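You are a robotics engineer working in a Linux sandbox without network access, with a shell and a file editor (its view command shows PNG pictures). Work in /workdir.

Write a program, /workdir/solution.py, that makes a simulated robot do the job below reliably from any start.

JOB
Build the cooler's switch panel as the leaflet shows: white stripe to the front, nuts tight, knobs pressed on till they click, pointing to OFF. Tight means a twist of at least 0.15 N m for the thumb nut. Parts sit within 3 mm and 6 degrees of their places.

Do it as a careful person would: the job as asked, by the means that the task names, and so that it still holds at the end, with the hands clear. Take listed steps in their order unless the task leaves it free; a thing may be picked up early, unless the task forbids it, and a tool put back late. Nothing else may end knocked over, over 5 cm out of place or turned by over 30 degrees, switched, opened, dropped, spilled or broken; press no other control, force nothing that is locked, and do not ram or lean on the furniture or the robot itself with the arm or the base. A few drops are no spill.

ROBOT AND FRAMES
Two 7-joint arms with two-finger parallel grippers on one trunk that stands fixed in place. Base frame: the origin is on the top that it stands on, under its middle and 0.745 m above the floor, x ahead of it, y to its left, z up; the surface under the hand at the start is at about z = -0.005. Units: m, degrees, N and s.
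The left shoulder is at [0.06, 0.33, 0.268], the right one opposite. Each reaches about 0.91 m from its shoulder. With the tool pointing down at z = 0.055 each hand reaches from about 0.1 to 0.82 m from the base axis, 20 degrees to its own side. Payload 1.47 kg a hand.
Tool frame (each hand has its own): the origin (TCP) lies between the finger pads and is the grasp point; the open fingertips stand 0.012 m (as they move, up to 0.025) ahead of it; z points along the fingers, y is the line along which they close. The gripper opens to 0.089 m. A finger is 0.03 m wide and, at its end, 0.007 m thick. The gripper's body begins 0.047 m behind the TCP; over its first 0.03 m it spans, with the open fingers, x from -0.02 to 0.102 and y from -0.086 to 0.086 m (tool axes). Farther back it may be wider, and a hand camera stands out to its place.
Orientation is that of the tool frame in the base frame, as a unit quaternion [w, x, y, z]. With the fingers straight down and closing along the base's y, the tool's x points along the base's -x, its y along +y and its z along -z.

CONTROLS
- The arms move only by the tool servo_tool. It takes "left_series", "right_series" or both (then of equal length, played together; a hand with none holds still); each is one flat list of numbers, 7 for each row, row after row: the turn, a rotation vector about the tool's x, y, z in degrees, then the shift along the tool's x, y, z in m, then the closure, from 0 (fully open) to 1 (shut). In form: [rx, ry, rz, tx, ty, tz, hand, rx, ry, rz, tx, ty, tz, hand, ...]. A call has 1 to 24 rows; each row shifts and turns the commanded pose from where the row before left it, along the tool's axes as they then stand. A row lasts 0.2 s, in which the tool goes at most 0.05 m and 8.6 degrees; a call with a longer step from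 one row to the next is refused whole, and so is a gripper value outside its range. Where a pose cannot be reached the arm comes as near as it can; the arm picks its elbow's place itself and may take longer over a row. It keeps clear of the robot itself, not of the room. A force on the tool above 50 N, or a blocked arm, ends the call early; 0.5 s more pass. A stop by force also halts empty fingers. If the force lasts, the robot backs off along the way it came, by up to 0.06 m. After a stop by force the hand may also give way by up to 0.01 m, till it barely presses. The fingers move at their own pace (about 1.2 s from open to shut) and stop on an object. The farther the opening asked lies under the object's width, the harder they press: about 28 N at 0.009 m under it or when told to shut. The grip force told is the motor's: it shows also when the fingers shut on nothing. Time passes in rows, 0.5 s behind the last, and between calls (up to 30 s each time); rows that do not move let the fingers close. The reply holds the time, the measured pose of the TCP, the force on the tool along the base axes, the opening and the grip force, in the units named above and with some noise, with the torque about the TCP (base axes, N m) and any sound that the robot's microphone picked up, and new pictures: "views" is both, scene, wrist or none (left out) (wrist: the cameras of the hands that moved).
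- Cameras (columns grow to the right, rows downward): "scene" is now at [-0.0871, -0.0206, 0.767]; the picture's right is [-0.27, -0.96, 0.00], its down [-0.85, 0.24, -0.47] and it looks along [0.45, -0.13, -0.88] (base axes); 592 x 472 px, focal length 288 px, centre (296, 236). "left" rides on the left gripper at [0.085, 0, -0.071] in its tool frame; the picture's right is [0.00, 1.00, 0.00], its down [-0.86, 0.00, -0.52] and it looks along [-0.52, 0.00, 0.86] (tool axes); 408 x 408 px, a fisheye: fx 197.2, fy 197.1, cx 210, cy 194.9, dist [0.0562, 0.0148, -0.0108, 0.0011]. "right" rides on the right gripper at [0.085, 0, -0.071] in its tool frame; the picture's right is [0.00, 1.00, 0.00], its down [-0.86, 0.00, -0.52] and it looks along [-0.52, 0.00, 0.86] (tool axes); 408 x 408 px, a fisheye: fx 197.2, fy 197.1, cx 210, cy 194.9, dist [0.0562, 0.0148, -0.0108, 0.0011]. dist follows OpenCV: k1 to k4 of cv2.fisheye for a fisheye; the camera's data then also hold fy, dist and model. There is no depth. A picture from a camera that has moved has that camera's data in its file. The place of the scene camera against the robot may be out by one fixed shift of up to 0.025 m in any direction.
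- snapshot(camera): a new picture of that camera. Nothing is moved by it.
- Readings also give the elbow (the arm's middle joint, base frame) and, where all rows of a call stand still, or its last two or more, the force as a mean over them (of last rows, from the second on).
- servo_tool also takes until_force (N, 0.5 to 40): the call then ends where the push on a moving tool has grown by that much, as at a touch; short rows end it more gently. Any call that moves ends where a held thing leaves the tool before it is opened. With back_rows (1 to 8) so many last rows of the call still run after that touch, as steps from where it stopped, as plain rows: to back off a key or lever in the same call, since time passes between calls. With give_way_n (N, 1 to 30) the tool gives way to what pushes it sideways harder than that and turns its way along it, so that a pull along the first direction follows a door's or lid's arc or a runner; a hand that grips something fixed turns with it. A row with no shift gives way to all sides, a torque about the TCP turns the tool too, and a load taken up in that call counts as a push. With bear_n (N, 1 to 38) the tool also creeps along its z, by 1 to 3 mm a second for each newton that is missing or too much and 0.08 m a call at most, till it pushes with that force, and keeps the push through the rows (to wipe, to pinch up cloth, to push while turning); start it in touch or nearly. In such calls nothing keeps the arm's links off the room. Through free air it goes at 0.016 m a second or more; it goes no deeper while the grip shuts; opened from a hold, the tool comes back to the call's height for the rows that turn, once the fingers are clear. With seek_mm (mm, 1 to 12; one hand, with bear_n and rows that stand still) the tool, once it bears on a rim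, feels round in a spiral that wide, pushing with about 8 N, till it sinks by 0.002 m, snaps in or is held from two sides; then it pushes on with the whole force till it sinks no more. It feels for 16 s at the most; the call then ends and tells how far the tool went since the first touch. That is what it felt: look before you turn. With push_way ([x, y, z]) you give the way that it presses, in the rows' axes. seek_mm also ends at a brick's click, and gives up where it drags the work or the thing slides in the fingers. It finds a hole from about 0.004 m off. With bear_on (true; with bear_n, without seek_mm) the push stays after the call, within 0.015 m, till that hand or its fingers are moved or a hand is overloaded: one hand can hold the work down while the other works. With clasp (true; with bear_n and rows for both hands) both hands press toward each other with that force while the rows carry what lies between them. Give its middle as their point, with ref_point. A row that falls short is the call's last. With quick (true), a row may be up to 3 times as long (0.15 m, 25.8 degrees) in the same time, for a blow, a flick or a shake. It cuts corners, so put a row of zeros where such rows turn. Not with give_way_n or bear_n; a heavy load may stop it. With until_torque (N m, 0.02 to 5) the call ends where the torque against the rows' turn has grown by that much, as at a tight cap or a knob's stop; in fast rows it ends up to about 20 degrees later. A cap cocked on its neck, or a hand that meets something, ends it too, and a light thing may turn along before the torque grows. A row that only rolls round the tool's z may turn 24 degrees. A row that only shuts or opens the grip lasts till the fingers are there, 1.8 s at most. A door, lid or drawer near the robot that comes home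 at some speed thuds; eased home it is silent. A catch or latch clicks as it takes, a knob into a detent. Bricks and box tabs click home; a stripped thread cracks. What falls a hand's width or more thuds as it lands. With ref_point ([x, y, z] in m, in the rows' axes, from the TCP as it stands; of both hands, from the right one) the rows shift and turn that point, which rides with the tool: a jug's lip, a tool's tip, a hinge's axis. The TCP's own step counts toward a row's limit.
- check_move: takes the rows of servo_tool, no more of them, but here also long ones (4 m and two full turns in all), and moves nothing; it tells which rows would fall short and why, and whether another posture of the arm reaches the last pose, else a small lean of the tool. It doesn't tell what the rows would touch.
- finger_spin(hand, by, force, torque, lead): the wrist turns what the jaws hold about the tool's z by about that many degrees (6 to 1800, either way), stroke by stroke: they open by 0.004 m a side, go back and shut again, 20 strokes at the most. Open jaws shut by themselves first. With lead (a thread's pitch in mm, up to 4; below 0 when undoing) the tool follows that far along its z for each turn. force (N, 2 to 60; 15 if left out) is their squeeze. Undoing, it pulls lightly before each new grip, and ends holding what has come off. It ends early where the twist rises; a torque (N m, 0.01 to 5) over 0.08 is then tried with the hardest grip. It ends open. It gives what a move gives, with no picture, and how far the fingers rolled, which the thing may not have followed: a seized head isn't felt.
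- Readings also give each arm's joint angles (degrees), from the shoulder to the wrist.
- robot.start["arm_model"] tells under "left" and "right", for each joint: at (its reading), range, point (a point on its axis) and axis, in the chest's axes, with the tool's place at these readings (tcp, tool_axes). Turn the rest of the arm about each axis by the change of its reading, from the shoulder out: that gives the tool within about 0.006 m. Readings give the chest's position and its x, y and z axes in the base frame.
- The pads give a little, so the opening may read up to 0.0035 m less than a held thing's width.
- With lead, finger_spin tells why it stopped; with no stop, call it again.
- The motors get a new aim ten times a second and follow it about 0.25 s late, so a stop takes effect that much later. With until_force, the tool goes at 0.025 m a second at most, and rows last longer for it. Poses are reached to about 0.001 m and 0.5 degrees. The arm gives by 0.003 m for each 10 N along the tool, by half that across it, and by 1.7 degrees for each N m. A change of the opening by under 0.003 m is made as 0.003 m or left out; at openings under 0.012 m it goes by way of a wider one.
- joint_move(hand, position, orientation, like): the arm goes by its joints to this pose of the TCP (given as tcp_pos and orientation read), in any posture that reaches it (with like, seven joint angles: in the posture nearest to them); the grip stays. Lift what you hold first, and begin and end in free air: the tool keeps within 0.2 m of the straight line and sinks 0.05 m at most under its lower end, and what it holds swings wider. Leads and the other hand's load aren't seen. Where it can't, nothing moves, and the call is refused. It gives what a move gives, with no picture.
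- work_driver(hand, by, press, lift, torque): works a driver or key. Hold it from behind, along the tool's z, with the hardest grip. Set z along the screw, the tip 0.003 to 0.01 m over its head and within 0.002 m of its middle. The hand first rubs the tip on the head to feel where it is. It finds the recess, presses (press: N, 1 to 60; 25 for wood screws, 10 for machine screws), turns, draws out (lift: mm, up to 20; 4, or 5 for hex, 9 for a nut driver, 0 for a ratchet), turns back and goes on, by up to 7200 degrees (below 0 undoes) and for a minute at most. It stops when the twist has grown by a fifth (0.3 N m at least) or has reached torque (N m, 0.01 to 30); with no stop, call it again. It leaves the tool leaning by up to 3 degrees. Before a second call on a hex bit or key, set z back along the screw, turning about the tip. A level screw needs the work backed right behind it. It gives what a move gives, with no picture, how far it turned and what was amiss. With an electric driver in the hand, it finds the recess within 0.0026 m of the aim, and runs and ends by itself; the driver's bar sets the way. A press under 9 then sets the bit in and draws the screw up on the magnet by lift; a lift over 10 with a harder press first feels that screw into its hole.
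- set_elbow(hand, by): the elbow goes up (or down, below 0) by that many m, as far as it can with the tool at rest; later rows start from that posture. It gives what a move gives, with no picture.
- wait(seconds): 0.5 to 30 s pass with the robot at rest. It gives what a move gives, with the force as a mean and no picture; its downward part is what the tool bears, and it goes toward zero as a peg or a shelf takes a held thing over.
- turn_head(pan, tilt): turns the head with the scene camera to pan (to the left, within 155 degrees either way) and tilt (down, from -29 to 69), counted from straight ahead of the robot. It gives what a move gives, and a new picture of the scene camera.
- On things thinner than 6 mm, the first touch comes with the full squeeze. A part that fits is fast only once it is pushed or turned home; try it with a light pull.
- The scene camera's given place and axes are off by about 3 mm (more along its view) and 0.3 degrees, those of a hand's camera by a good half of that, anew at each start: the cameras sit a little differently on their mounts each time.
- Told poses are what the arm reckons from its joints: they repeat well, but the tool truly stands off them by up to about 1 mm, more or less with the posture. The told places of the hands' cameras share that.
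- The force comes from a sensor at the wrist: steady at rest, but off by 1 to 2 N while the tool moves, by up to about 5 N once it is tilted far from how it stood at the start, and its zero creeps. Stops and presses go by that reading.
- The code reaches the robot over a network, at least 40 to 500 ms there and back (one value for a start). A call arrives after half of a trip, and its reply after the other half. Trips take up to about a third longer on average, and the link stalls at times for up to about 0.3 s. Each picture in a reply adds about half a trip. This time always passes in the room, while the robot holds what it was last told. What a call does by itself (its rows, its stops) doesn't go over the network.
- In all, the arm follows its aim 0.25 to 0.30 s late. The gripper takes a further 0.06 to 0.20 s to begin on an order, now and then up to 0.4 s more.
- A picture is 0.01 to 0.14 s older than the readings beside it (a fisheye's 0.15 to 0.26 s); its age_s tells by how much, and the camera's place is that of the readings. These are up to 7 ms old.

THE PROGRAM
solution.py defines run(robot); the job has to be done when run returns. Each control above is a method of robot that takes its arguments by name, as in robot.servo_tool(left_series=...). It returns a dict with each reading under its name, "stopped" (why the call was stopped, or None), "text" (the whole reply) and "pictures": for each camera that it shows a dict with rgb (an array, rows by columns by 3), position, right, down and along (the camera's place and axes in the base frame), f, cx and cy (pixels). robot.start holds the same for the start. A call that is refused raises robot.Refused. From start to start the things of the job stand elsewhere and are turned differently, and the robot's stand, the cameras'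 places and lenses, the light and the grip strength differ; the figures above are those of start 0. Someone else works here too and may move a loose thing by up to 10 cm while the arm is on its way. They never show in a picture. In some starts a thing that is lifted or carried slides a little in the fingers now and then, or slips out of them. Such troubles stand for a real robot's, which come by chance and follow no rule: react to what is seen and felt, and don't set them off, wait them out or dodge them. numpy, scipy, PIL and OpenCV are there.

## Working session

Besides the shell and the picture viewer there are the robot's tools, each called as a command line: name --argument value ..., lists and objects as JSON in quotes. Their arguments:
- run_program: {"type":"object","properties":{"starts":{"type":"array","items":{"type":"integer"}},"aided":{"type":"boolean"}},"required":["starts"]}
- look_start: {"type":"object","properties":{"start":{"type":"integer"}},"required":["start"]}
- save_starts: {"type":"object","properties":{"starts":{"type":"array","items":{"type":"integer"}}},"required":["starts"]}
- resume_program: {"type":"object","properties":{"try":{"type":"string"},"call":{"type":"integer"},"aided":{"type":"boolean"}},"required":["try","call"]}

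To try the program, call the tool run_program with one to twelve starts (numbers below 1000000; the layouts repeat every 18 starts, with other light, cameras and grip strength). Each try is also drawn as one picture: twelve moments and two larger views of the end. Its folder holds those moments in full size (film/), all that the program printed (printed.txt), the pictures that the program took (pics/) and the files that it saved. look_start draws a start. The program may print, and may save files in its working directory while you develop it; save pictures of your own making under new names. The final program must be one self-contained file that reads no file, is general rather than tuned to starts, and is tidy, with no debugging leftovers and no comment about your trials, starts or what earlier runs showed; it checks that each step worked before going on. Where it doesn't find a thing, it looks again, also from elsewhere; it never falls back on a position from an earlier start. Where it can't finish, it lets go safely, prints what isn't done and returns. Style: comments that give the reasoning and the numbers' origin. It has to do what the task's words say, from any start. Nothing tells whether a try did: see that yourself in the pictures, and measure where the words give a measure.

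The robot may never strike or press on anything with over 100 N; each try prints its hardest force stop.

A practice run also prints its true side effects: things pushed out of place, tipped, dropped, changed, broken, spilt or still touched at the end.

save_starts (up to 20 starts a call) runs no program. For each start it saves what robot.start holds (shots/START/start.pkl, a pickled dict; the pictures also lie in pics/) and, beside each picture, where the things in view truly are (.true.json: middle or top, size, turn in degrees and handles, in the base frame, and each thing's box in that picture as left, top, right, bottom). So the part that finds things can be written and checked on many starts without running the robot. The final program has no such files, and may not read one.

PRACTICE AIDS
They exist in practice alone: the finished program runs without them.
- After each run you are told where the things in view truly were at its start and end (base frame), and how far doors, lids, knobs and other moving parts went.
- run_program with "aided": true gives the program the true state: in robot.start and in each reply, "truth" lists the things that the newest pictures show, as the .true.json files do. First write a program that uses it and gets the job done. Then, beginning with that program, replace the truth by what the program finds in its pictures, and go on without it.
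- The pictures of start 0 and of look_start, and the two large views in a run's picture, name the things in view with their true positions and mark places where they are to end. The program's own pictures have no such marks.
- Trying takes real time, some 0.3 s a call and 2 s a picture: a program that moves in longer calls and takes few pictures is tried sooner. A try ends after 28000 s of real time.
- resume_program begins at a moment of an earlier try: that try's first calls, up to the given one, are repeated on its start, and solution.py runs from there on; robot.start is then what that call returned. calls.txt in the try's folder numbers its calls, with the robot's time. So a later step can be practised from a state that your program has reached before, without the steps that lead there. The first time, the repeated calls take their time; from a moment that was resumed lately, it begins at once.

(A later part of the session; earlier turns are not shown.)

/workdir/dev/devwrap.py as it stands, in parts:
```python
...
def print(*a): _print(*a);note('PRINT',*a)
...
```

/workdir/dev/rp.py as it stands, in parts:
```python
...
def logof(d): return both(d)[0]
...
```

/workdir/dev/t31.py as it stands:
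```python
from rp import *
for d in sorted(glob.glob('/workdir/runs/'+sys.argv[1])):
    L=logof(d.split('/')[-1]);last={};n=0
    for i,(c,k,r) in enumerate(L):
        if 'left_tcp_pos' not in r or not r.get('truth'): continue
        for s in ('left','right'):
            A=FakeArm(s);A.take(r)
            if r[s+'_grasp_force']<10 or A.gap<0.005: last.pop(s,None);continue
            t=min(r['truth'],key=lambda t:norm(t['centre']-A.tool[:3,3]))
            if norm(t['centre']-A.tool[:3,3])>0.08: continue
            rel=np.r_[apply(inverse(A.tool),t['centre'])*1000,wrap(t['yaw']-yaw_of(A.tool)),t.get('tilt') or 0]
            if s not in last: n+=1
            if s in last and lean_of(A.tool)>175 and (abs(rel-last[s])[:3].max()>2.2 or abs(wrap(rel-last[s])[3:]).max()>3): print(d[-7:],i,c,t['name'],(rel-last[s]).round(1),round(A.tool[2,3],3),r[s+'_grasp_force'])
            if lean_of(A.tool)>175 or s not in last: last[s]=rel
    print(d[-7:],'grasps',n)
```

```bash
cd /workdir && cat dev/mk.sh dev/devwrap.py dev/ed.py dev/kp.py dev/rp.py dev/n.sh; cat dev/t12.py; ls dev runs
```

```text
#!/bin/bash
# usage: mk.sh [extra dev files]
cd /workdir; cat src/*.py "$@" dev/devwrap.py > solution.py; python -c "import ast;ast.parse(open('solution.py').read())" && wc -l solution.py


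# ---- development harness (not part of the final program)
import pickle, time, traceback
_LOG=[];_T0=time.time();_NOW=[0.0];_TRUTH={}
def note(*a):
    def f(x):
        if isinstance(x,np.ndarray) and x.shape==(4,4): return f'<{(x[:3,3]*1000).round(1)} y{yaw_of(x):.1f} l{lean_of(x):.1f}>'
        if isinstance(x,(float,np.floating)): return f'{x:.4g}'
        if isinstance(x,np.ndarray): return np.array2string(x,precision=4,suppress_small=True,max_line_width=300)
        if isinstance(x,(list,tuple)): return '('+' '.join(f(i) for i in x)+')'
        return str(x)
    _NOTES.write(f'[{_NOW[0]:.0f}/{time.time()-_T0:.0f}#{len(_LOG)}] '+' '.join(f(x) for x in a)+'\n');_NOTES.flush()
_KEEP=[]
def keep(tag,views,**k):
    _KEEP.append(dict(tag=tag,call=len(_LOG),views=[dict(picture=v.picture,camera=v.camera,centres=v.centres,radii=v.radii,screens=[(t.name,t.shape.solids,t.pose) for t in v.screens],neighbours=[(t.name,t.pose) for t in v.neighbours]) for v in views],**k))
def true_of(part,at):
    for _,_,r in _LOG[::-1]:
        if r.get('truth'):
            c=[t for t in r['truth'] if t['name']==part.name]
            if not c: return 'T?'
            t=min(c,key=lambda t:norm(t['centre']-at[:3,3]));d=(t['centre']-apply(at,part.shape.middle))*1000
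            return f"T[{d[0]:.1f} {d[1]:.1f} {1000*(t['foot_top_z'][0]-at[2,3]):.1f} y{wrap(t['yaw']-yaw_of(at)):.1f} l{t.get('tilt')}]"
    return ''
class _Spy:
    def __init__(s,r): s.r=r;s.start=r.start;s.Refused=r.Refused
    def __getattr__(s,n):
        def call(**k):
            try: r=getattr(s.r,n)(**k)
            except s.r.Refused as e: note('REFUSAL',n,str(e).replace('\n',' ')[:400]);raise
            _NOW[0]=r.get('time',_NOW[0]);_LOG.append((n,k,r));return r
        return call
_run=run;_print=print
def print(*a): _print(*a);note('PRINT',*a)
def run(robot):
    global _NOTES
    _NOTES=open('notes.txt','w');_LOG.append(('start',{},robot.start))
    try: _run(_Spy(robot))
    except Exception: print(traceback.format_exc()[-1200:])
    note('end cpu',time.process_time());pickle.dump((_LOG,_KEEP),open('log.pkl','wb'))
def sub(f,a,b):
    f='/workdir/src/'+f if '/' not in f else f
    s=open(f).read();assert s.count(a)==1,(f,a,s.count(a));open(f,'w').write(s.replace(a,b))
def cut(f,a,b,new):
    """replace from a up to (not including) b"""
    f='/workdir/src/'+f if '/' not in f else f
    s=open(f).read();i=s.index(a);j=s.index(b,i) if b else len(s);open(f,'w').write(s[:i]+new+s[j:])
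from rp import *
SH={p.name:p.shape for p in all_parts()};SH.update(chassis=CHASSIS,mast=MAST,pillar=PILLAR,footplate=FOOTPLATE)
BODY=[(n,pose(s*[1,1,0])) for n in ('footplate','pillar') for s in SHOULDER.values()]+[('mast',pose())]
PT={p.name:p for p in all_parts()}
for k in PT: PT[k].shape=SH[k]
def keeps(d):
    L,K=both(d)
    for k in K:
        k['views']=[View(v['picture'],v['camera'],FakeArm('x'),[Thing(n,SH.get(n) or Shape(*[('hole',*x[1:]) for x in s]),p) for n,s,p in v['screens']],[Thing(n,SH[n],p) for n,p in v['neighbours']+(BODY if v['neighbours'] and v['neighbours'][-1][0]!='mast' else [])],v['centres'],v['radii']) for v in k['views']]
        c,a,r=[l for l in L[:k['call']] if l[0]=='servo_tool'][-1];k['side']='left' if 'left_series' in a else 'right';A=FakeArm(k['side']);A.take(r);k['tool']=A.tool;k['reply']=r
    return L,K
def crop(v,P,s=3,n=300):
    uv=v.project(P);M=np.array([[s,0,n/2-uv[0]*s],[0,s,n/2-uv[1]*s]]);return cv2.warpAffine(np.ascontiguousarray(v.picture['rgb']),M,(n,n),flags=cv2.INTER_CUBIC),M
def drawn(v,shape,T,s=3,n=300):
    im,M=crop(v,apply(T,shape.middle),s,n)
    for q in borders(v,shape,T)[1]@M[:,:2].T+M[:,2]: cv2.circle(im,tuple(np.rint(q).astype(int)),1,(255,0,255),-1)
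    return im
def true_at(L,call,name,near=None):
    for l in L[:call][::-1]:
        c=[t for t in truths([l]) if t['name']==name]
        if c: return min(c,key=lambda t:norm(t['centre']-near) if near is not None else 0)
from lib import *
import lib
lib.note=lambda *a:None
class R:
    def __init__(s,start): s.start=start
def both(d):
    L=pickle.load(open(glob.glob(f'/workdir/runs/{d}')[-1]+'/log.pkl','rb'));return L if isinstance(L,tuple) else (L,[])
def logof(d): return both(d)[0]
def truths(L):
    out=[]
    for _,_,r in L:
        for t in r.get('truth',[]):
            if not any(t['name']==o['name'] and norm(np.array(t['centre'])-o['centre'])<0.005 for o in out): out.append(t)
    for t in out:
        T=pose([*t['centre'][:2],t['foot_top_z'][0]],yaw=t['yaw'])
        if 'switch' in t['name']: T=T@pose([0,-0.004,0])
        if 'chassis' in t['name']: T=T@pose([0,0,-0.006])
        t['T']=T
    return out
def replay(n):
    L=logof(f'01[01]_start{n}');rb=R(L[0][2]);room=Room(rb);first_look(rb,room)
    views=[room.view(a.picture,a) for a in room.arms]
    for _,k,r in L[1:]:
        for a in room.arms: a.read(r)
        for a in room.arms:
            if a.side in r.get('pictures',{}): views.append(room.view(r['pictures'][a.side],a))
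    return room,views,truths(L),L
ALL=[0,1,2,3,5,6,7,8,9,10,11,13,14,15,16,17]
if __name__=='__main__':
    E=[]
    for n in ALL:
        L=logof(f'01[01]_start{n}')
        for c,k,r in L:
            if c=='joint_move':
                s=k['hand'];q=np.array(r[s+'_joint angles']);d=norm(ball_centres(s,q)-ball_centres(s,np.array(k['like']))).max();E.append((d,norm(np.array(r[s+'_tcp_pos'])-k['position'])))
                if d>0.015: print(n,np.round(k['like']),np.round(q-k['like']),round(d,3))
    print(np.percentile(E,[50,90,100],axis=0))
    room,views,tr,L=replay(7)
    tile([v.picture['rgb'] for v in views],4,'/tmp/a.png')
#!/bin/bash
# usage: n.sh run pattern
grep -hE "$2" /workdir/runs/$1/notes.txt | sed 's/  */ /g; s/\[ /[/g' | sed -E 's/([0-9]\.[0-9]{3})[0-9]+/\1/g' | cut -c1-${3:-170}
from fake import *
import lib,sys
from lay import layout
from multiprocessing import Pool
lib.note=lambda *a:None
V='-v' in sys.argv
def setup(n):
    rb=Fake(n);room=Room(rb);tr=layout(n);d=dict(tr)
    room.chassis.pose=d['panel chassis'];room.height=room.chassis.pose[2,3]
    try:
        first_look(rb,room);C=room.chassis.pose;room.chassis.pose=d['panel chassis'];s=(room.chassis.pose-C)[:3,3]
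        room.wall.pose=shifted(room.wall.pose,s);room.leaflet.pose=shifted(room.leaflet.pose,s)
    except AttributeError:
        o=setup([m for m in range(n%18,58,18) if apart(dict(layout(m))['panel chassis'],d['panel chassis'])[0]>0.05][0])[1]
        M=d['panel chassis']@inverse(o.chassis.pose);room.wall.pose=M@o.wall.pose;room.leaflet.pose=M@o.leaflet.pose
    for a in room.arms: a.slide(shifted(a.tool,max(0.35-a.tool[2,3],0.001)*UP),0.04)
    for p in room.parts: p.pose=tr.pop([k for k,_ in tr].index(p.name))[1]
    room.bench=Delaunay([t.pose[:2,3] for t in room.body+room.things()]);return rb,room
def tag(pl):
    g=pl.start;a=g.arm;f=lambda g:(lambda T:(f'p{-np.degrees(np.arcsin(T[2,0])):.0f}' if lean_of(T)<179 else ''))(g.at@g.hold.tool)
    return f'{a.side[0].upper()}{pl.price:.0f}'+f(g)+'f'*int(abs(g.joints[4])>90)+'F'*int(abs(pl.end.joints[4])>90)
def bring(n,room,p,seat,nm):
    s=nm[:3]+':'
    for k in range(6):
        t=time.time()
        try: pl=Planner(room,p).plan(seat,(0,) if 'nut' in p.name else (0,15,-15,27,-27))
        except Trouble as e: s+='FAIL';break
        g=pl.start;a=g.arm;s+=tag(pl)+(f'({time.time()-t:.0f}s)' if time.time()-t>4 else '')
        old=p.pose
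        try:
            doing=g;a.grip(g.opening);a.travel(g.joints);a.grip(g.hold.width);a.load,a.in_hand,a.grasp=p,inverse(g.hold.tool),g;doing=pl.end;a.travel(doing.joints);a.load=None;p.pose=doing.at
            if not pl.final: p.pose=p.lying(p.middle*[1,1,0]+room.height*UP,turn(2,yaw_of(p.pose)) if upright(p.pose) else p.pose[:3,:3])
        except NoWay as e:
            q=doing.joints;s+='!'+('2' if a.load else '1');V and print(n,nm,e,a.joints.round(),q.round(),a.other.joints.round(),a.between(q,a.other.joints).round(3),a.spare(np.array([a.joints,q]),a.gap)[:,-7:].min(1).round(3));a.load=None;p.pose=old;room.mishaps.append(doing);continue
        if pl.final:break
        s+='>'
    return s
def one(n):
    rb,room=setup(n);out=[];t0=time.time()
    for p,st in zip(room.parts,leaflet_steps()):
        seat=room.chassis.pose@pose(st.place);s=bring(n,room,p,seat,st.name);p.pose=seat
        if any(c in s[4:] for c in '!pfF(') or s.count('>')>1: out.append(s)
        else: out.append('>' if '>' in s else '.')
    print(n,f'{time.time()-t0:.0f}s m{rb.moves}',' '.join(out),flush=True)
STANDS=[0,54,1,55,2,3,4,22,5,6,24,7,8,44,9,27,10,11,29,12,30,13,31,14,15,51,16,34,17,35]
if __name__=='__main__':
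    with Pool(2) as P: P.map(one,[int(a) for a in sys.argv[1:] if a!='-v'] or STANDS,1)
dev:
base0.py
devwrap.py
dims.py
e1.py
e2.py
e3.py
e4.py
e5.py
e6.py
e7.py
e8.py
ed.py
fake.py
kin0.py
kp.py
lay.pkl
lay.py
lib.py
maps.py
mk.sh
n.sh
ov.py
rp.py
t1.py
t10.py
t11.py
t12.py
t13.py
t14.py
t15.py
t16.py
t17.py
t18.py
t19.py
t2.py
t20.py
t21.py
t3.py
t30.py
t31.py
t4.py
t5.py
t6.py
t7.py
t8.py
t9.py
vt.py

runs:
002_start12
003_start7
004_start7
005_start12
006_start12
007_start12
008_start12
009_start12
010_start0
010_start1
010_start6
010_start7
011_start10
011_start11
011_start13
011_start14
011_start15
011_start16
011_start17
011_start2
011_start3
011_start5
011_start8
011_start9
012_start0
012_start12
012_start15
012_start5
013_start19
013_start20
013_start21
013_start22
013_start24
013_start25
013_start26
013_start27
013_start28
013_start31
013_start34
013_start35
014_start19
014_start22
014_start26
014_start28
017_start19
017_start26
018_start22
018_start35
```

View /workdir/start0/pics/000_scene.png

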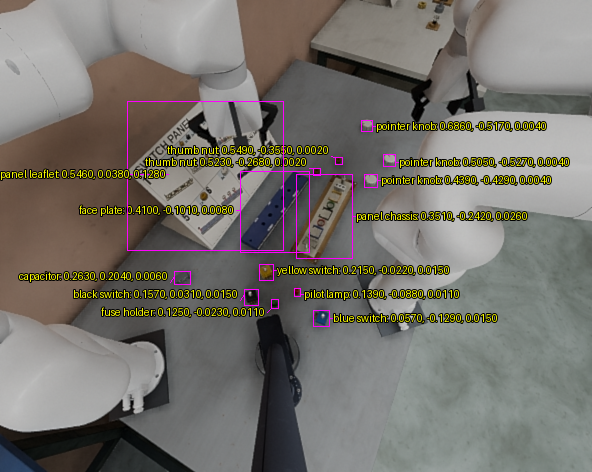

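```bash
cd /workdir && dev/n.sh 013_start22 "PLAN|measure|grip|seat|pin|settled|touch|seek|released|PRINT|stroke|turn|tight|press" 150 | head -150
```

```text
[35/124#20] PLAN yellow switch right 60.2 True <[0. 0. 35.1] y180.0 l180.0> [66. 41. -1. 78. 1. 61. 60.] [55. -10. -3. 149. -1. 41. -39.]
[66/142#27] measure yellow switch 2 0.535 0.705 <[332.5 255.1 -10.1] y-175.6 l0.0> 0.719 0.077 T[-0.9 -0.9 2.1 y-0.4 l0]
[73/147#32] grip yellow switch 0.026 [-0.030 -0.026 1.147] [-0.3 0.3 0.5]
[82/158#39] seat 2 0.734 <[1.1 -1.1 -1. ] y-0.2 l0.0>
[90/166#47] settled [0.231 0.318 -0.048] 0.301 -0.279
[92/169#48] touch 3 [0.125 -0.030 -1.348] [-0.5 0.5 1.2] T[0.2 -0.1 2.1 y0.2 l1]
[99/177#54] released yellow switch 0.417 <[71.4 0.7 11. ] y-0.2 l0.0> T[0.2 -0.0 2.5 y0.5 l0]
[99/177#54] PLAN black switch left 78.78 True <[0. 0. 35.1] y180.0 l180.0> [-27. -14. 9. 153. 3. 41. -23.] [46. -7. 9. 146. 2. 41. 145.]
[111/186#61] measure black switch 2 0.579 0.714 <[381.4 436.1 -9.4] y179.0 l0.0> 0.517 1.098 T[-0.3 0.1 1.4 y-0.0 l0]
[118/190#66] grip black switch 0.026 [-0.762 -0.122 -0.339] [0. 0. -0.2]
[128/203#73] seat 2 0.832 <[-0.3 -0.4 1.2] y0.3 l0.0>
[136/211#81] settled [-0.022 0.001 -0.209] 0.212 -0.178
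[138/213#82] touch 3 [0.911 -0.200 -0.009] [0.2 -0.1 0.3] T[-0.2 -1.2 1.3 y0.1 l0]
[145/219#88] released black switch 0.446 <[-0.5 -0.6 11. ] y-0.6 l0.0> T[-0.5 -0.3 1.3 y0.2 l0]
[145/219#88] PLAN blue switch left 108.9 True <[0. 0. 34.9] y90.0 l180.0> [7. -19. -10. 157. -5. 42. -93.] [39. -19. 9. 157. 5. 42. 46.]
[157/227#94] measure blue switch 2 0.529 0.617 <[375.9 341. -9.7] y176.3 l0.0> 0.985 0.736 T[-0.7 0.2 1.7 y-0.3 l0]
[164/231#99] grip blue switch 0 [-0.338 -0.330 -0.605] [0. -0.2 -0.2]
[164/231#99] PRINT blue switch: the fingers shut to 0 mm, which is not the width of the blue switch
[167/234#101] PLAN blue switch left 158.5 True <[0. 0. 35.1] y180.0 l180.0> [22. -21. -25. 157. -13. 42. 4.] [52. -19. -4. 157. -2. 42. 141.]
[176/240#107] measure blue switch 2 0.001 0.145 <[372.5 356.5 -9.6] y-9.6 l0.0> 15.91 174.1 T[-0.2 27.4 1.6 y-178.4 l0]
[192/253#115] PLAN blue switch left 164.6 True <[0. 0. 35.1] y180.0 l180.0> [-32. -19. 22. 157. 11. 42. -27.] [52. -19. -4. 157. -2. 42. 141.]
[201/261#121] measure blue switch 2 0.574 0.698 <[374. 391.6 -8.6] y172.9 l0.0> 1.052 0.631 T[-0.4 0.5 0.6 y-0.9 l0]
[208/266#126] grip blue switch 0.026 [-0.053 -0.004 -0.989] [0.1 -0.2 -0.1]
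[218/278#133] seat 2 0.755 <[-0.2 0.5 0.3] y0.1 l0.0>
[223/284#139] settled [0.007 -0.008 0.721] 0.165 0.119
[226/286#140] touch 3 [0.104 -0.074 -0.378] [0.3 -0.1 -0.1] T[-0.4 -0.5 0.6 y0.2 l0]
[233/292#146] released blue switch 0.541 <[-72.7 -0.4 11. ] y-0.6 l0.0> T[-0.5 -0.4 1.0 y0.1 l0]
[233/292#146] PLAN fuse holder left 72.97 True <[0. 0. 40.6] y-30.0 l180.0> [2. 7. -4. 130. 1. 43. -32.] [76. -2. -18. 140. -1. 42. -30.]
[243/299#152] measure fuse holder 2 0.681 0.831 <[513.5 341. -9.7] y0.0 l0.0> 1.12 0 T[-0.5 0.0 1.7 y112.0 l0]
[249/304#157] grip fuse holder 0.012 [0.140 0.238 -0.508] [0.1 -0.2 -0.2]
[258/317#164] seat 2 0.793 <[-0.1 -0. -0.4] y-0.1 l0.0>
[263/324#170] settled [0.040 0.048 0.318] 0.186 0.146
[265/327#171] touch 3 [-0.197 0.055 0.318] [0. 0.1 0.4] T[0.2 0.4 1.8 y112.4 l0]
[272/334#177] released fuse holder 0.663 <[36.6 0.1 11. ] y30.0 l0.0> T[0.1 0.6 1.4 y112.2 l0]
[272/334#177] PLAN pilot lamp right 66.55 True <[0. 0. 40.1] y60.0 l180.0> [54. 38. 2. 83. -1. 59. -4.] [64. 5. -3. 132. 0. 43. -31.]
[284/343#185] measure pilot lamp 2 0.571 0.728 <[417.8 188. -9.8] y0.0 l0.0> 0.760 0 T[-0.8 -1.0 1.8 y-109.0 l0]
[291/348#190] grip pilot lamp 0.011 [-0.003 0.122 -0.013] [-0.1 -0.3 0.4]
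[300/361#198] seat 2 0.76 <[-0.7 0.6 -0.3] y-0.0 l0.0>
[304/366#203] settled [-0.227 -0.083 -0.056 ] 0.218 0.146
[306/369#204] touch 3 [0.022 -0.069 0.344 ] [-0.1 -0.5 0.8] T[-0.1 -0.2 2.0 y-108.6 l0]
[314/375#210] released pilot lamp 0.452 <[-37.1 0.4 11. ] y120.0 l0.0> T[-0.2 -0.1 1.7 y-108.8 l0]
[314/375#210] PLAN capacitor right 60.24 True <[0. 0. 36.5] y-0.0 l180.0> [59. 59. 4. 47. -3. 74. 80.] [70. 16. -5. 117. 2. 47. -28.]
[323/383#216] measure capacitor 2 0.204 0.502 <[406.5 284.2 -9.8] y-19.1 l0.0> 1.02 0.786 T[-1.5 -1.2 1.8 y-179.9 l0]
[329/388#221] grip capacitor 0.035 [-0.762 -0.302 -0.625] [0. -0.1 0.3]
[339/400#228] seat 2 0.630 <[-0.1 0. -0.4] y-0.0 l0.0>
[344/407#234] settled [-0.062 -0.172 -0.272] 0.257 -0.025
[346/409#235] touch 3 [-0.220 -0.345 -0.372] [-0.3 -0.7 1.1] T[0.5 -0.8 1.7 y-179.8 l0]
[354/416#241] released capacitor 0.229 <[-110.4 2.2 11. ] y-177.3 l0.0> T[0.1 -1.1 2.1 y-179.8 l0]
[354/417#241] PLAN face plate left 21.04 True <[0. 0. 30.4] y-0.0 l180.0> [49. 8. -5. 129. 1. 44. -32.] [45. -7. 10. 146. 2. 41. -35.]
[364/425#247] seat 2 0.765 <[1.6 -0.3 0.9] y0.0 l0.0>
[372/432#253] measure face plate 2 0.510 0.779 <[389.7 9.9 -9.5] y-75.2 l0.0> 1.686 0.001 T[-0.6 0.1 1.5 y0.2 l0]
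[379/437#258] grip face plate 0.058 [-0.222 -0.019 -1.678] [0.2 -0.3 -0.1]
[388/449#267] settled [-0.144 0.146 -0.070] 0.213 0.138
[391/454#268] touch 3 [-0.756 -0.341 -18.170] [0.1 -0.1 -1.1] T[-0.2 0.5 -2.0 y-0.8 l1]
[398/466#270] touch 8 [-0.153 -0.423 0.129] [0.3 0.3 0.8] T[0.7 0.4 1.3 y-0.8 l0]
[406/472#276] released face plate 0.589 <[0.2 0.8 11. ] y-0.1 l0.0> T[0.1 0.4 1.2 y-0.8 l0]
[406/473#276] PLAN thumb nut right 45.87 True <[0. 0. 29.2] y30.0 l180.0> [31. -2. -12. 140. -0. 42. -11.] [69. 19. -2. 111. 1. 50. 4.]
[417/481#283] measure thumb nut 2 0.447 0.580 <[443.6 -201.1 -10.1] y0.0 l0.0> 1.283 0 T[-1.6 -0.9 2.1 y37.0 l0]
[424/486#288] grip thumb nut 0.021 [-0.663 0.419 -0.310] [-0.2 -0.1 0. ]
[434/500#296] pin 2 0.652 [-138.898 0.551 37. ]
[441/510#304] settled [0.208 0.343 -0.604] 0.115 0.008
[444/514#305] touch 3 [-0.42 0.159 -4.804] [-0.1 0.1 0.4] T[-1.2 -1.0 2.4 y37.2 l0]
[446/516#307] stroke 155 180 [68.6 25.5 -2.1 112.8 1.2 41.7 4. ]
[452/528#310] turn 0.04 [-1.7 -3.8 1.8] <[272.8 159.6 58.6] y-93.8 l179.8> 0.021 None
[462/541#314] turn 0.03 [-1.3 -3.9 0.2] <[273.2 160.3 58.3] y-93.4 l179.9> 0.021 None
[470/554#318] turn 0.03 [-0.8 -2.9 -0.3] <[272.6 159.9 58.4] y-93.5 l179.9> 0.021 None
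[479/567#322] turn 0.04 [-0.9 -3.1 0.4] <[273.4 160. 58.5] y-93.6 l179.9> 0.021 None
[489/584#326] turn 0.03 [-0.8 -3.1 0.4] <[273.3 160.5 58.4] y-93.6 l179.8> 0.021 None
[499/600#330] turn 0.04 [-0.2 -3.3 0. ] <[273.1 160.5 58.5] y-93.4 l179.8> 0.021 None
[508/615#334] turn 0.03 [-0.6 -3.4 0.4] <[273.5 160.1 58.7] y-93.5 l179.9> 0.021 None
[517/631#338] turn 0.04 [-0.6 -2.8 0.6] <[272.9 160.3 58.7] y-93.3 l179.8> 0.021 None
[526/650#342] turn 0.03 [-0.2 -2.4 0.6] <[273.4 160.6 58.4] y-93.1 l179.8> 0.021 None
[535/666#346] turn 0.04 [-1.3 -2.9 0.4] <[273.2 160.3 58.3] y-93.6 l179.9> 0.021 None
[544/682#350] turn 0.04 [-1. -3.8 0.2] <[273.1 160.2 58.3] y-93.7 l179.9> 0.021 None
[554/697#354] turn -0.08 [-0.7 -1.3 -0.1] <[273.1 160.9 58.5] y-91.9 l179.8> 0.021 stopped in row 19 (right hand): the torque grew by the amount asked
[555/698#355] tight 0.133 <[273.1 161. 58.5] y-94.0 l179.8> T[-0.3 -0.4 1.2 y37.2 l0]
[560/705#359] turn -0.08 [-1.3 0. 0.4] <[273.2 160.9 58.3] y85.4 l179.7> 0.021 stopped in row 2 (right hand): the torque grew by the amount asked; the
[561/707#360] tight 0.163 <[273.2 161. 58.3] y83.4 l179.7> T[0.7 -0.4 1.2 y35.2 l0]
[562/708#361] tight 0.153 <[273.2 160.9 58.3] y80.9 l179.6> T[0.7 -0.4 1.2 y34.2 l0]
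[563/710#362] tight 0.213 <[273.2 160.8 58.3] y78.2 l179.7> T[0.7 -0.4 1.2 y32.2 l0]
[564/712#363] tight 0.183 <[273.2 160.9 58.3] y76.0 l179.7> T[-0.3 -0.4 1.2 y30.2 l0]
[564/713#364] tight 0.243 <[273.2 161. 58.3] y73.3 l179.8> T[-0.3 -0.4 1.2 y28.2 l0]
[565/715#365] tight 0.233 <[273.3 161. 58.3] y71.0 l179.8> T[-0.3 -0.4 1.2 y27.2 l0]
[572/721#371] released thumb nut 0.610 <[-138.8 1.1 37. ] y120.0 l0.0> T[-0.3 -0.4 1.2 y27.2 l0]
[572/721#371] PLAN thumb nut left 41.8 True <[0. 0. 29.2] y-30.0 l180.0> [58. 36. -0. 86. 0. 58. 28.] [69. 13. -6. 120. 2. 47. 4.]
[586/730#379] measure thumb nut 2 0.471 0.715 <[387.5 -199.9 -10. ] y0.0 l0.0> 2.839 0 T[0.5 -0.1 2.0 y-19.0 l0]
[593/735#384] grip thumb nut 0.021 [-0.144 0.467 -0.353] [0. -0.1 -0.2]
[600/747#391] pin 2 0.608 [136.081 -1.722 37. ]
[605/754#397] settled [-0.158 0.063 0.135] 0.335 -0.086
[608/759#398] touch 3 [-0.034 0.701 -5.064] [0.4 -0.2 0.2] T[0.1 -0.2 2.1 y-18.8 l0]
[610/761#400] stroke 160 180 [67.3 19.3 -3.6 122.6 1.5 38.2 4.6]
[616/770#403] turn -0.01 [0.1 0.3 0.2] <[278.9 -113.4 58.8] y141.8 l179.9> 0.021 None
[625/783#407] turn 0 [0.2 0.3 0.2] <[278.8 -113.5 58.8] y142.1 l179.9> 0.021 None
[634/795#411] turn 0 [0.1 0.1 0. ] <[278.9 -113.1 58.5] y142.1 l179.8> 0.021 None
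[643/807#415] turn -0.01 [0.1 0.1 0. ] <[278.9 -113.4 59.1] y141.8 l180.0> 0.021 None
[652/820#419] turn -0.01 [0. -0.1 0.1] <[278.7 -113.7 58.7] y141.7 l179.8> 0.021 None
[661/834#423] turn 0.01 [0.2 -2.9 0. ] <[278.8 -113.8 58.9] y141.7 l179.7> 0.021 None
[670/851#427] turn -0.01 [-0.1 -0.3 0.1] <[279. -113.1 58.5] y141.9 l179.7> 0.021 None
[678/866#431] turn 0.01 [0.2 -2.9 0. ] <[278.9 -114. 59.2] y141.7 l179.9> 0.021 None
[688/881#435] turn 0 [0. -2.6 -0.1] <[278.6 -113.6 59.1] y141.5 l180.0> 0.021 None
[697/898#439] turn 0.01 [0.1 -0.1 0.1] <[278.8 -113.4 59.4] y141.5 l180.0> 0.021 None
[706/913#443] turn -0.03 [0.2 -0.1 0. ] <[278.8 -113.2 58.9] y141.6 l179.8> 0.021 None
[715/929#447] turn -0.11 [0.2 0.3 0.9] <[278.8 -113.1 59. ] y148.0 l179.8> 0.021 stopped in row 19 (left hand): the torque grew by the amount asked; t
[716/931#448] tight 0.154 <[278.9 -113. 59. ] y146.0 l179.8> T[0.6 0.5 1.2 y-20.8 l0]
[716/932#449] tight 0.204 <[278.9 -113.1 59. ] y143.6 l179.8> T[0.6 0.5 1.2 y-22.8 l0]
[717/934#450] tight 0.204 <[278.8 -113.1 59. ] y141.3 l179.8> T[-0.4 0.5 1.2 y-24.8 l0]
[723/940#454] turn -0.16 [0.3 -0.5 0. ] <[279.4 -113.4 59.5] y-38.5 l179.7> 0.021 stopped in row 2 (left hand): the torque grew by the amount asked; t
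[723/941#455] tight 0.213 <[279.5 -113.5 59.5] y-40.2 l179.7> T[0.6 0.5 1.2 y-25.8 l0]
[724/943#456] tight 0.203 <[279.3 -113.6 59.5] y-43.0 l179.7> T[-0.4 0.5 1.2 y-27.8 l0]
[725/945#457] tight 0.263 <[279.2 -113.7 59.5] y-45.3 l179.7> T[-0.4 0.5 1.2 y-28.8 l0]
[726/946#458] tight 0.283 <[279.3 -113.8 59.5] y-47.5 l179.7> T[-0.4 0.5 1.2 y-30.8 l0]
[733/953#464] released thumb nut 0.701 <[135.8 -1.5 37. ] y60.0 l0.0> T[-0.4 0.5 1.2 y-30.8 l0]
[733/955#464] PLAN pointer knob left 59.07 True <[0. 0. 27.8] y-15.0 l180.0> [71. 38. 1. 83. -1. 59. -56.] [47. -20. 1. 156. 1. 43. -56.]
[744/962#470] measure pointer knob 2 0.674 0.888 <[256.6 -271.1 -9.9] y-110.0 l0.0> 3.726 3 T[0.4 0.1 1.9 y0.0 l0]
[751/967#475] grip pointer knob 0.037 [0.166 0.116 0.949] [0.1 -0.2 -0.1]
[760/978#482] pin 2 0.602 [-72.292 0.134 40. ]
[766/986#489] settled [0.140 0.048 0.249] 0.005 -0.005
[768/989#490] touch 3 [-0.915 0.779 -0.550] [0.2 -0.3 0.2] T[-0.3 0.1 1.6 y0.2 l0]
[769/991#491] press [-0.5 0.5 2.5] 0.1
[770/992#492] press [-0.8 0.8 4.6] -0.1
[771/994#493] press [-0.6 0.4 6.4] 0
[772/996#494] press [-2.1 2. 11.8] 0.1
[772/997#495] press [-2.9 2.9 14.3] 0.1
[773/999#496] press [-2. 1.8 15.4] 0.3
[774/1001#497] press [-3. 2.5 18.1] 0.4
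[775/1003#498] press [-2.1 1.7 19.2] 0.4
[776/1004#499] press snap [-2.6 2.1 20.2] 1.3
[784/1013#506] released pointer knob 0.801 <[-73.1 0.4 40. ] y1.0 l0.0> T[0.1 1.1 1.2 y0.2 l0]
[784/1014#506] PLAN pointer knob left 76.87 True <[0. 0. 27.8] y-15.0 l180.0> [70. 18. 3. 114. -1. 48. 3.] [39. -8. 16. 145. 3. 43. -51.]
[794/1022#512] measure pointer knob 2 0.526 0.831 <[209.6 -172.3 -9.9] y-49.0 l0.0> 3.233 7 T[-0.6 0.3 1.9 y0.0 l0]
[802/1027#517] grip pointer knob 0.037 [0.933 -0.150 0.451] [0. -0.2 0.1]
[810/1038#524] pin 2 0.695 [-0.329 -0.972 40. ]
[817/1047#532] settled [-0.528 0.607 -0.050] 0.283 -0.166
[819/1049#533] touch 3 [-0.589 0.035 -8.750] [0.3 -0.4 -0.1] T[-0.0 -0.4 1.4 y0.1 l0]
[823/1056#534] touch 8 [-0.148 -0.273 -0.650] [0.3 -0.2 0.4] T[-0.2 0.0 1.5 y-0.1 l0]
[824/1057#535] press [0.8 0.1 1.7] 0.1
[825/1059#536] press [-0.2 0.8 4.4] 0.2
[826/1061#537] press [-0.8 0.1 6.1] 0.2
[826/1062#538] press [-1. 1.8 10.7] 0.4
[827/1064#539] press [-1.5 2.9 13.3] 0.4
[828/1066#540] press [-2.4 2.2 15.2] 0.4
[829/1067#541] press [-1.3 2.7 16.7] 0.5
[830/1069#542] press [-1.6 3.8 19.2] 0.5
[830/1071#543] press [-1. 2.5 20.4] 0.6
[831/1072#544] press snap [-1. 3. 21.8] 1.5
[840/1081#551] released pointer knob 0.835 <[-1.2 -0.8 40. ] y1.0 l0.0> T[-0.0 1.1 1.2 y0.2 l0]
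[840/1082#551] PLAN pointer knob right 245.1 True <[0. 0. 27.8] y165.0 l180.0> [74. 60. -113. 158. -122. -71. 47.] [64. -12. -12. 149. -4. 43. -22.]
[864/1098#562] measure pointer knob 2 0.625 0.828 <[262.1 -360.3 -9.5] y-110.0 l0.0> 3.684 6 T[0.9 -3.7 1.5 y2.0 l0]
[871/1103#567] grip pointer knob 0.038 [-0.310 -0.085 0.277] [-0.8 -0.4 1. ]
[873/1108#569] PRINT pointer knob: the right arm has no clear way
```

```bash
cd /workdir && cat dev/lib.py dev/fake.py dev/lay.py; for r in 19 20 24 25 26 27 28 31 35; do echo "== $r"; dev/n.sh 013_start$r "PRINT" 150 | tail -4; done
```

```text
import glob,pickle,sys,time,json
for _f in sorted(glob.glob('/workdir/src/*.py')): exec(compile(open(_f).read(),_f,'exec'))
from vt import tile,load,pics
np.set_printoptions(precision=4,suppress=True,linewidth=170)
def overlay(v,items,size=None,scale=5,masked=True):
    U=[borders(v,s,T)[1] for s,T in items];uv=np.concatenate(U)
    if not len(uv): return np.zeros((10,10,3),np.uint8)
    c=(uv.min(0)+uv.max(0))/2
    w,h=size if size else (uv.max(0)-uv.min(0)+16).astype(int)
    M=np.array([[scale,0,(w/2-c[0])*scale],[0,scale,(h/2-c[1])*scale]])
    im=cv2.warpAffine(np.ascontiguousarray(v.picture['rgb']),M,(int(w*scale),int(h*scale)),flags=cv2.INTER_CUBIC)
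    im=np.clip(im*1.3,0,255).astype(np.uint8)
    for p in uv@M[:,:2].T+M[:,2]: cv2.circle(im,(int(round(p[0])),int(round(p[1]))),1,(255,0,255),-1)
    return im
def fmt(T): return f'{(T[:3,3]*1000).round(2)} yaw {yaw_of(T):.2f} lean {lean_of(T):.2f}'
class FakeArm:
    def __init__(s,n): s.side=n;s.lens_error=np.eye(4)
    def take(s,r):
        q=r[s.side+'_orientation'];s.tool=pose(r[s.side+'_tcp_pos'],Rotation.from_quat([*q[1:],q[0]]).as_matrix());s.gap=r[s.side+'_finger_gap']
from maps import *
class Refused(Exception): pass
class Fake:
    Refused=Refused
    def __init__(s,n):
        s.start=pickle.load(open(f'/workdir/shots/{n}/start.pkl','rb'));s.r=dict(s.start);s.moves=0
    def set(s,side,q):
        T=tool_at(side,q);x,y,z,w=Rotation.from_matrix(T[:3,:3]).as_quat()
        s.r.update({side+'_tcp_pos':T[:3,3],side+'_orientation':[w,x,y,z],side+'_joint angles':q});p=s.start['pictures'][side]
        C=T@inverse(tool_at(side,s.start[side+'_joint angles']))@camera_of(p)
        s.r['pictures']={side:dict(p,position=C[:3,3],right=C[:3,0],down=C[:3,1],along=C[:3,2])};return dict(s.r)
    def joint_move(s,hand,position,orientation,like): s.moves+=1;return s.set(hand,np.array(like))
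    def check_move(s,**k): return {'text':''}
    def servo_tool(s,**k):
        side='left' if 'left_series' in k else 'right';q=np.array(s.r[side+'_joint angles']);T=tool_at(side,q)
        for row in np.reshape(k[side+'_series'],(-1,7)):
            T=T@pose(row[3:6],Rotation.from_rotvec(np.radians(row[:3])).as_matrix())
            Q=postures(side,T,np.arange(-168,168.1,0.5));q=Q[abs(Q-q).sum(1).argmin()];s.r[side+'_finger_gap']=OPEN*(1-row[6])
        return s.set(side,q)
from rp import *
from maps import things
import os
if __name__=='__main__':
    src={}
    for n in range(58): src.setdefault(n%18,[]).append(truths([(0,0,{'truth':things(n)})]))
    for d in glob.glob('/workdir/runs/01[0123]_*'):
        n=int(d.split('start')[1]);L=logof(d.split('/')[-1]);i=next((i for i,l in enumerate(L) if l[0]=='check_move'),len(L))
        src[n%18].append(truths(L[:i]))
    LAY={}
    for k,sets in src.items():
        out=[]
        for tr in sets:
            c=[t for t in tr if 'chassis' in t['name']]
            if not c: continue
            for t in tr:
                T=inverse(c[0]['T'])@t['T'];cnt={'thumb nut':2,'pointer knob':3}.get(t['name'],1)
                if not any(n==t['name'] and apart(T,U)[0]<0.012 for n,U in out) and sum(n==t['name'] for n,_ in out)<cnt: out.append((t['name'],T))
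        LAY[k]=out;print(k,len(out),end='; ')
    pickle.dump(LAY,open('lay.pkl','wb'))
LAY=pickle.load(open('/workdir/dev/lay.pkl','rb'))
def layout(n):
    tr=truths([(0,0,{'truth':things(n)})]);lay=LAY[n%18];d=dict(lay)
    u=[t for t in tr if t['name'] not in('thumb nut','pointer knob') and t['name'] in d];A=np.array([d[t['name']][:3,3] for t in u]);B=np.array([t['T'][:3,3] for t in u])
    a,b=A-A.mean(0),B-B.mean(0);R=turn(2,np.degrees(np.arctan2((a[:,0]*b[:,1]-a[:,1]*b[:,0]).sum(),(a[:,:2]*b[:,:2]).sum())));C=pose(B.mean(0)-R@A.mean(0),R)
    return [(k,C@T) for k,T in lay]
if __name__=='__main__':
    print()
    for k in range(18): print(k,*[f'{n}:({C[0,3]:.2f},{C[1,3]:.2f},{yaw_of(C):.0f})' for n in range(k,58,18) for C in [dict(layout(n))['panel chassis']]])
== 19
[607/629#322] PRINT blue switch: the left arm has no clear way
[661/685#352] PRINT blue switch: the left arm refuses the move
[711/728#380] PRINT blue switch: the left arm refuses the move
[711/728#380] PRINT Traceback (most recent call last):
== 20
[67/132#31] PRINT yellow switch: the fingers shut to 0 mm, which is not the width of the yellow switch
[456/485#292] PRINT Traceback (most recent call last):
== 24
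[463/473#258] PRINT capacitor: the capacitor is not to be found
[463/473#258] PRINT Traceback (most recent call last):
== 25
[190/233#103] PRINT black switch: the left arm has no clear way
[194/239#105] PRINT black switch: the left arm has no clear way
[230/268#126] PRINT black switch: the fingers shut to 34 mm, which is not the width of the black switch
[230/268#126] PRINT Traceback (most recent call last):
== 26
[330/378#171] PRINT yellow switch: the left arm refuses the move
[375/420#197] PRINT yellow switch: the yellow switch slipped out of the fingers
[418/456#219] PRINT yellow switch: the fingers shut to 32 mm, which is not the width of the yellow switch
[436/470#228] PRINT Traceback (most recent call last):
== 27
[165/200#75] PRINT Traceback (most recent call last):
== 28
[12/14#7] PRINT Traceback (most recent call last):
== 31
[870/819#457] PRINT Traceback (most recent call last):
== 35
[250/301#130] PRINT fuse holder: the fingers shut to 0 mm, which is not the width of the fuse holder
[795/750#401] PRINT Traceback (most recent call last):
```

```bash
cd /workdir/dev && diff /tmp/src_013/j_work.py ../src/j_work.py | head -20; python - <<'E'
from rp import *
L=logof('013_start22')
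for i in range(441,460):
    c,k,r=L[i];print(i,c,{a:b for a,b in k.items() if 'series' not in a},r.get('left_torque'),r.get('left_finger_gap'),r.get('left_grasp_force'),(r.get('stopped') or '')[:200])
print(L[446][2]['text'])
E
```

```text
441 servo_tool {} [0.02, 0.04, 0.01] 0.0213 28.2 
442 servo_tool {'until_torque': 0.1} [0.04, 0.05, -0.03] 0.0213 28.5 
443 servo_tool {} [0.03, 0.03, 0.0] 0.0296 0.0 
444 servo_tool {} [0.03, 0.03, -0.01] 0.0296 0.1 
445 servo_tool {} [-0.02, 0.01, 0.01] 0.0213 27.5 
446 servo_tool {'until_torque': 0.1} [0.13, 0.07, -0.11] 0.0213 28.0 stopped in row 19 (left hand): the torque grew by the amount asked; the commanded pose is now the measured one
447 servo_tool {} [0.0, 0.02, 0.14] 0.0213 27.9 
448 servo_tool {} [0.04, 0.03, 0.19] 0.0213 27.7 
449 servo_tool {} [0.03, 0.02, 0.19] 0.0213 28.0 
450 servo_tool {} [0.04, 0.0, -0.02] 0.0296 0.0 
451 servo_tool {} [0.06, 0.06, -0.01] 0.0296 0.2 
452 servo_tool {} [0.04, 0.02, 0.01] 0.0213 28.2 
453 servo_tool {'until_torque': 0.1} [0.06, 0.02, -0.16] 0.0213 27.6 stopped in row 2 (left hand): the torque grew by the amount asked; the commanded pose is now the measured one
454 servo_tool {} [0.02, 0.01, 0.2] 0.0213 28.2 
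455 servo_tool {} [0.07, 0.01, 0.19] 0.0216 27.6 
456 servo_tool {} [0.05, 0.0, 0.25] 0.0216 27.3 
457 servo_tool {} [0.0, 0.03, 0.27] 0.0216 28.0 
458 servo_tool {} [0.04, 0.04, -0.01] 0.0296 0.0 
459 servo_tool {} [0.03, 0.01, -0.01] 0.0296 0.0 
time: 714.9
left_tcp_pos: [0.2788, -0.1131, 0.059]
left_orientation: [0.0, 0.276, 0.961, -0.002]
left_wrist_force: [0.2, 0.3, 0.9]
left_torque: [0.13, 0.07, -0.11]
left_finger_gap: 0.0213
left_grasp_force: 28.0
left_joint angles: [41.7, 20.7, 22.4, 122.6, -12.2, 38.6, -139.8]
left_elbow: [0.158, 0.216, 0.5251]
right_tcp_pos: [0.1091, -0.093, 0.5806]
right_orientation: [-0.002, 0.757, 0.653, -0.001]
right_wrist_force: [-1.2, -0.3, -0.1]
right_torque: [0.07, -0.18, 0.01]
right_finger_gap: 0.0296
right_grasp_force: 0.0
right_joint angles: [78.2, -22.0, 0.0, 75.0, 0.2, 126.9, -3.4]
right_elbow: [0.0469, -0.3899, 0.5591]
left joints allow a turn about the tool's z of: [70.0, -360.0]
chest position: [0.0001, -0.0002, 0.268]
chest axes: [[1.0, 0.0, 0.0], [0.0, 1.0, 0.0], [0.0, 0.0, 1.0]]
head pan, tilt: [-3.7, 62.0]
stopped in row 19 (left hand): the torque grew by the amount asked; the commanded pose is now the measured one
```

```bash
cd /workdir && for d in runs/012_* runs/013_*; do awk -v d=$d '/PLAN/{n=0} /settled/{n++; if(n>1) print d, "retry", n, last} /touch|seek/{last=$0} /released/{if(n>1) print d,"SUCCESS after",n}' $d/notes.txt | cut -c1-170; done; grep -h "seek" runs/01[23]_*/notes.txt | sed 's/  */ /g' | cut -c1-260; grep -h released runs/01[23]_*/notes.txt | grep -E "switch|plate|knob" | sed -E 's/.*\] y(-?[0-9.]+) l0.0>.*/\1/' | sort -n | tr '\n' ' '; cd dev; python t31.py '01[23]_*' | tail -20
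```

```text
runs/012_start0 retry 2 [833/938#479] touch 8 [-0.1671 -0.0271 -4.2373] 0.1094 [-0.6 -0.1  1. ]
runs/012_start0 retry 3 [841/950#485] touch 8 [  0.5046  -0.2385 -13.3353] -0.1128 [-0.8 -0.4  0.6]
runs/012_start0 retry 4 [850/965#492] touch 8 [ 0.8377 -0.9276 -4.3377] -0.1128 [-0.6 -0.1  1.5]
runs/012_start0 retry 5 [863/985#502] touch 8 [  0.3716  -0.6595 -12.1423] -0.001657 [-0.2 -0.1 -0.1]
runs/012_start0 retry 6 [876/1002#512] touch 8 [  0.154   -0.9784 -12.8369] -0.001577 [-0.9  0.  -0.3]
runs/012_start0 retry 7 [884/1015#519] touch 8 [  0.5848  -0.9264 -13.4311] 0.2484 [-0.8 -0.2  0.8]
runs/012_start5 retry 2 [349/329#203] touch 8 [-0.2028  0.5273 -3.195 ] 0.1932 [0.2 0.4 0.6]
runs/012_start5 retry 3 [363/343#213] touch 8 [-1.3492  0.164  -9.0977] 0.08735 [ 0.1  0.5 -0.7]
runs/012_start5 retry 4 [372/353#220] touch 8 [ 0.4671 -0.0399 -3.098 ] -0.06186 [ 0.1 -0.3  0.5]
runs/012_start5 retry 5 [381/363#227] touch 8 [-0.2065 -0.1314 -9.295 ] 0.2997 [ 0.3  0.6 -0.1]
runs/012_start5 retry 6 [396/377#237] touch 8 [-0.47    0.3318 -2.9965] -0.06182 [0.3 0.1 0.6]
runs/012_start5 retry 7 [409/392#247] touch 8 [  0.6037   0.4356 -11.0902] -0.2743 [ 0.1 -0.7  0.5]
runs/013_start34 retry 2 [392/462#285] touch 8 [ 0.0236  0.0191 -3.1381] [ 0.3 -0.2  0.5] T[-1.9 -0.5 0.6 y-0.5 l0]
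runs/013_start34 retry 2 [460/546#331] touch 8 [-0.1001  0.1225 -5.4853] [-0.5 -0.6  0.2] T[-0.3 -0.0 -4.2 y-0.3 l0]
runs/013_start34 retry 2 [524/627#373] touch 8 [-0.0598 -0.1664 -5.9957] [-0.8 -1.   2.7] T[-0.4 0.8 -4.1 y-0.4 l0]
[394/407#220] seek [-1.8565 0.0751 0.0311] [1. 0. 0.8] stopped in row 3 (right hand): it sank and bears again, or is held from two sides; the commanded pose is now the measured one
[1045/1166#549] seek [ 0.0235 1.2401 -0.2784] [ 0.4 -0.3 1. ] stopped in row 3 (right hand): it sank and bears again, or is held from two sides; the commanded pose is now the measured one
[1116/1246#593] seek [-0.8527 -0.2166 -0.0132] [ 0.3 -0.4 1.5] stopped in row 3 (right hand): it sank and bears again, or is held from two sides; the commanded pose is now the measured one
[1182/1331#635] seek [-1.3749 -0.1487 -0.535 ] [ 0.2 -0.5 1.7] stopped in row 3 (right hand): it sank and bears again, or is held from two sides; the commanded pose is now the measured one
[968/1195#640] seek [-1.1358 0.8051 1.0816] [-0.4 0.1 0.9] stopped in row 3 (right hand): it sank and bears again, or is held from two sides; the commanded pose is now the measured one
[1021/1260#683] seek [-0.3416 1.8049 0.3108] [-0.5 -0.3 0.7] stopped in row 3 (right hand): it sank and bears again, or is held from two sides; the commanded pose is now the measured one
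[1076/1340#729] seek [0.0085 0.7832 0.6789] [-0.3 -0.2 0.4] stopped in row 3 (right hand): it sank and bears again, or is held from two sides; the commanded pose is now the measured one
-5.4 -4.8 -2.1 -2.0 -0.9 -0.6 -0.6 -0.6 -0.5 -0.4 -0.3 -0.2 -0.2 -0.1 -0.1 -0.1 -0.0 -0.0 0.0 0.0 0.0 0.0 [101/105#53] released yellow switch 0.6113 <[71.2  0.  11.3] y-0.2 l0.3> T[-0.5 0.6 1.0 y-0.1 l0] [112/109#53] released yellow switch 0.658 <[72.6 -1.  11.2] y-0.5 l0.2> T[1.1 0.1 1.3 y0.5 l0] [120/111#58] released yellow switch 0.5204 <[72.3 -1.8 11.5] y-0.1 l0.1> T[0.4 -0.2 1.2 y-0.1 l0] [135/128#77] released black switch 0.4601 <[ 0.3  1.1 10.7] y-0.9 l0.3> T[-0.5 -0.5 1.7 y-0.5 l0] [169/151#88] released black switch 0.3249 <[ 1.8  0.7 11.8] y0.8 l0.2> T[1.1 -0.1 0.7 y0.4 l0] [179/164#108] released blue switch 0.4738 <[-72.6  -0.2  11.2] y0.1 l0.2> T[-0.9 0.1 1.4 y-0.2 l0] [199/183#108] released blue switch 0.3384 <[-70.8  -0.   11.7] y1.1 l0.1> T[0.5 -0.4 1.6 y-0.5 l0] [217/193#118] released blue switch 0.3671 <[-71.9   1.4  11.2] y0.4 l0.1> T[0.6 -0.1 0.7 y-0.1 l0] [330/319#219] released face plate 0.5679 <[-0.3  1.2 11. ] y0.0 l0.5> T[-0.5 -0.3 1.2 y-0.2 l0] [422/394#245] released face plate 0.6338 <[ 0.4  0.6 11.6] y0.1 l0.3> T[1.9 -0.9 1.8 y-0.1 l0] [788/883#452] released pointer knob 0.9553 <[-71.9   0.4  40.8] y0.2 l0.2> T[-0.3 0.7 1.7 y-0.5 l0] 0.1 0.1 0.4 0.4 0.4 0.5 0.5 0.8 1.0 1.0 1.0 1.0 1.0 1.0 1.1 1.4 start27 grasps 0
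start28 grasps 0
start31 grasps 6
start34 86 servo_tool panel chassis [-3.9 -0.6  0.4  1.   0. ] 0.037 27.5
start34 283 servo_tool panel chassis [-0.8  1.  -2.9 -0.   0. ] 0.034 28.0
start34 285 servo_tool black switch [0.2 2.8 0.3 0.  0. ] 0.034 28.0
start34 286 servo_tool face plate [ 0.8 -3.3  2.5  0.   0. ] 0.063 27.8
start34 288 joint_move face plate [-0.   2.6 -0.3  0.   0. ] 0.109 28.1
start34 320 joint_move face plate [0.4 0.5 6.7 0.7 0. ] 0.109 27.8
start34 329 servo_tool panel chassis [ 0.   0.2 -5.5  0.   0. ] 0.039 27.8
start34 332 servo_tool face plate [ 0.3 -0.8  6.6  0.   0. ] 0.064 27.4
start34 360 joint_move face plate [  0.5  -0.5   7.1 359.6   0. ] 0.109 27.6
start34 371 servo_tool panel chassis [  -0.5    0.9   -3.  -359.1   -1. ] 0.041 27.9
start34 372 servo_tool panel chassis [-0.1 -0.2 -4.3 -0.   0. ] 0.036 27.8
start34 374 servo_tool face plate [  1.4  -1.2   7.  359.    0. ] 0.063 28.0
start34 420 servo_tool panel chassis [ 0.9 -1.  -2.9  1.   0. ] 0.034 27.6
start34 421 servo_tool panel chassis [ 0.1  0.3 -4.  -0.   0. ] 0.03 27.6
start34 601 servo_tool thumb nut [-0.4  0.1 -0.   9.7  0. ] 0.059 28.0
start34 grasps 42
start35 grasps 5
```

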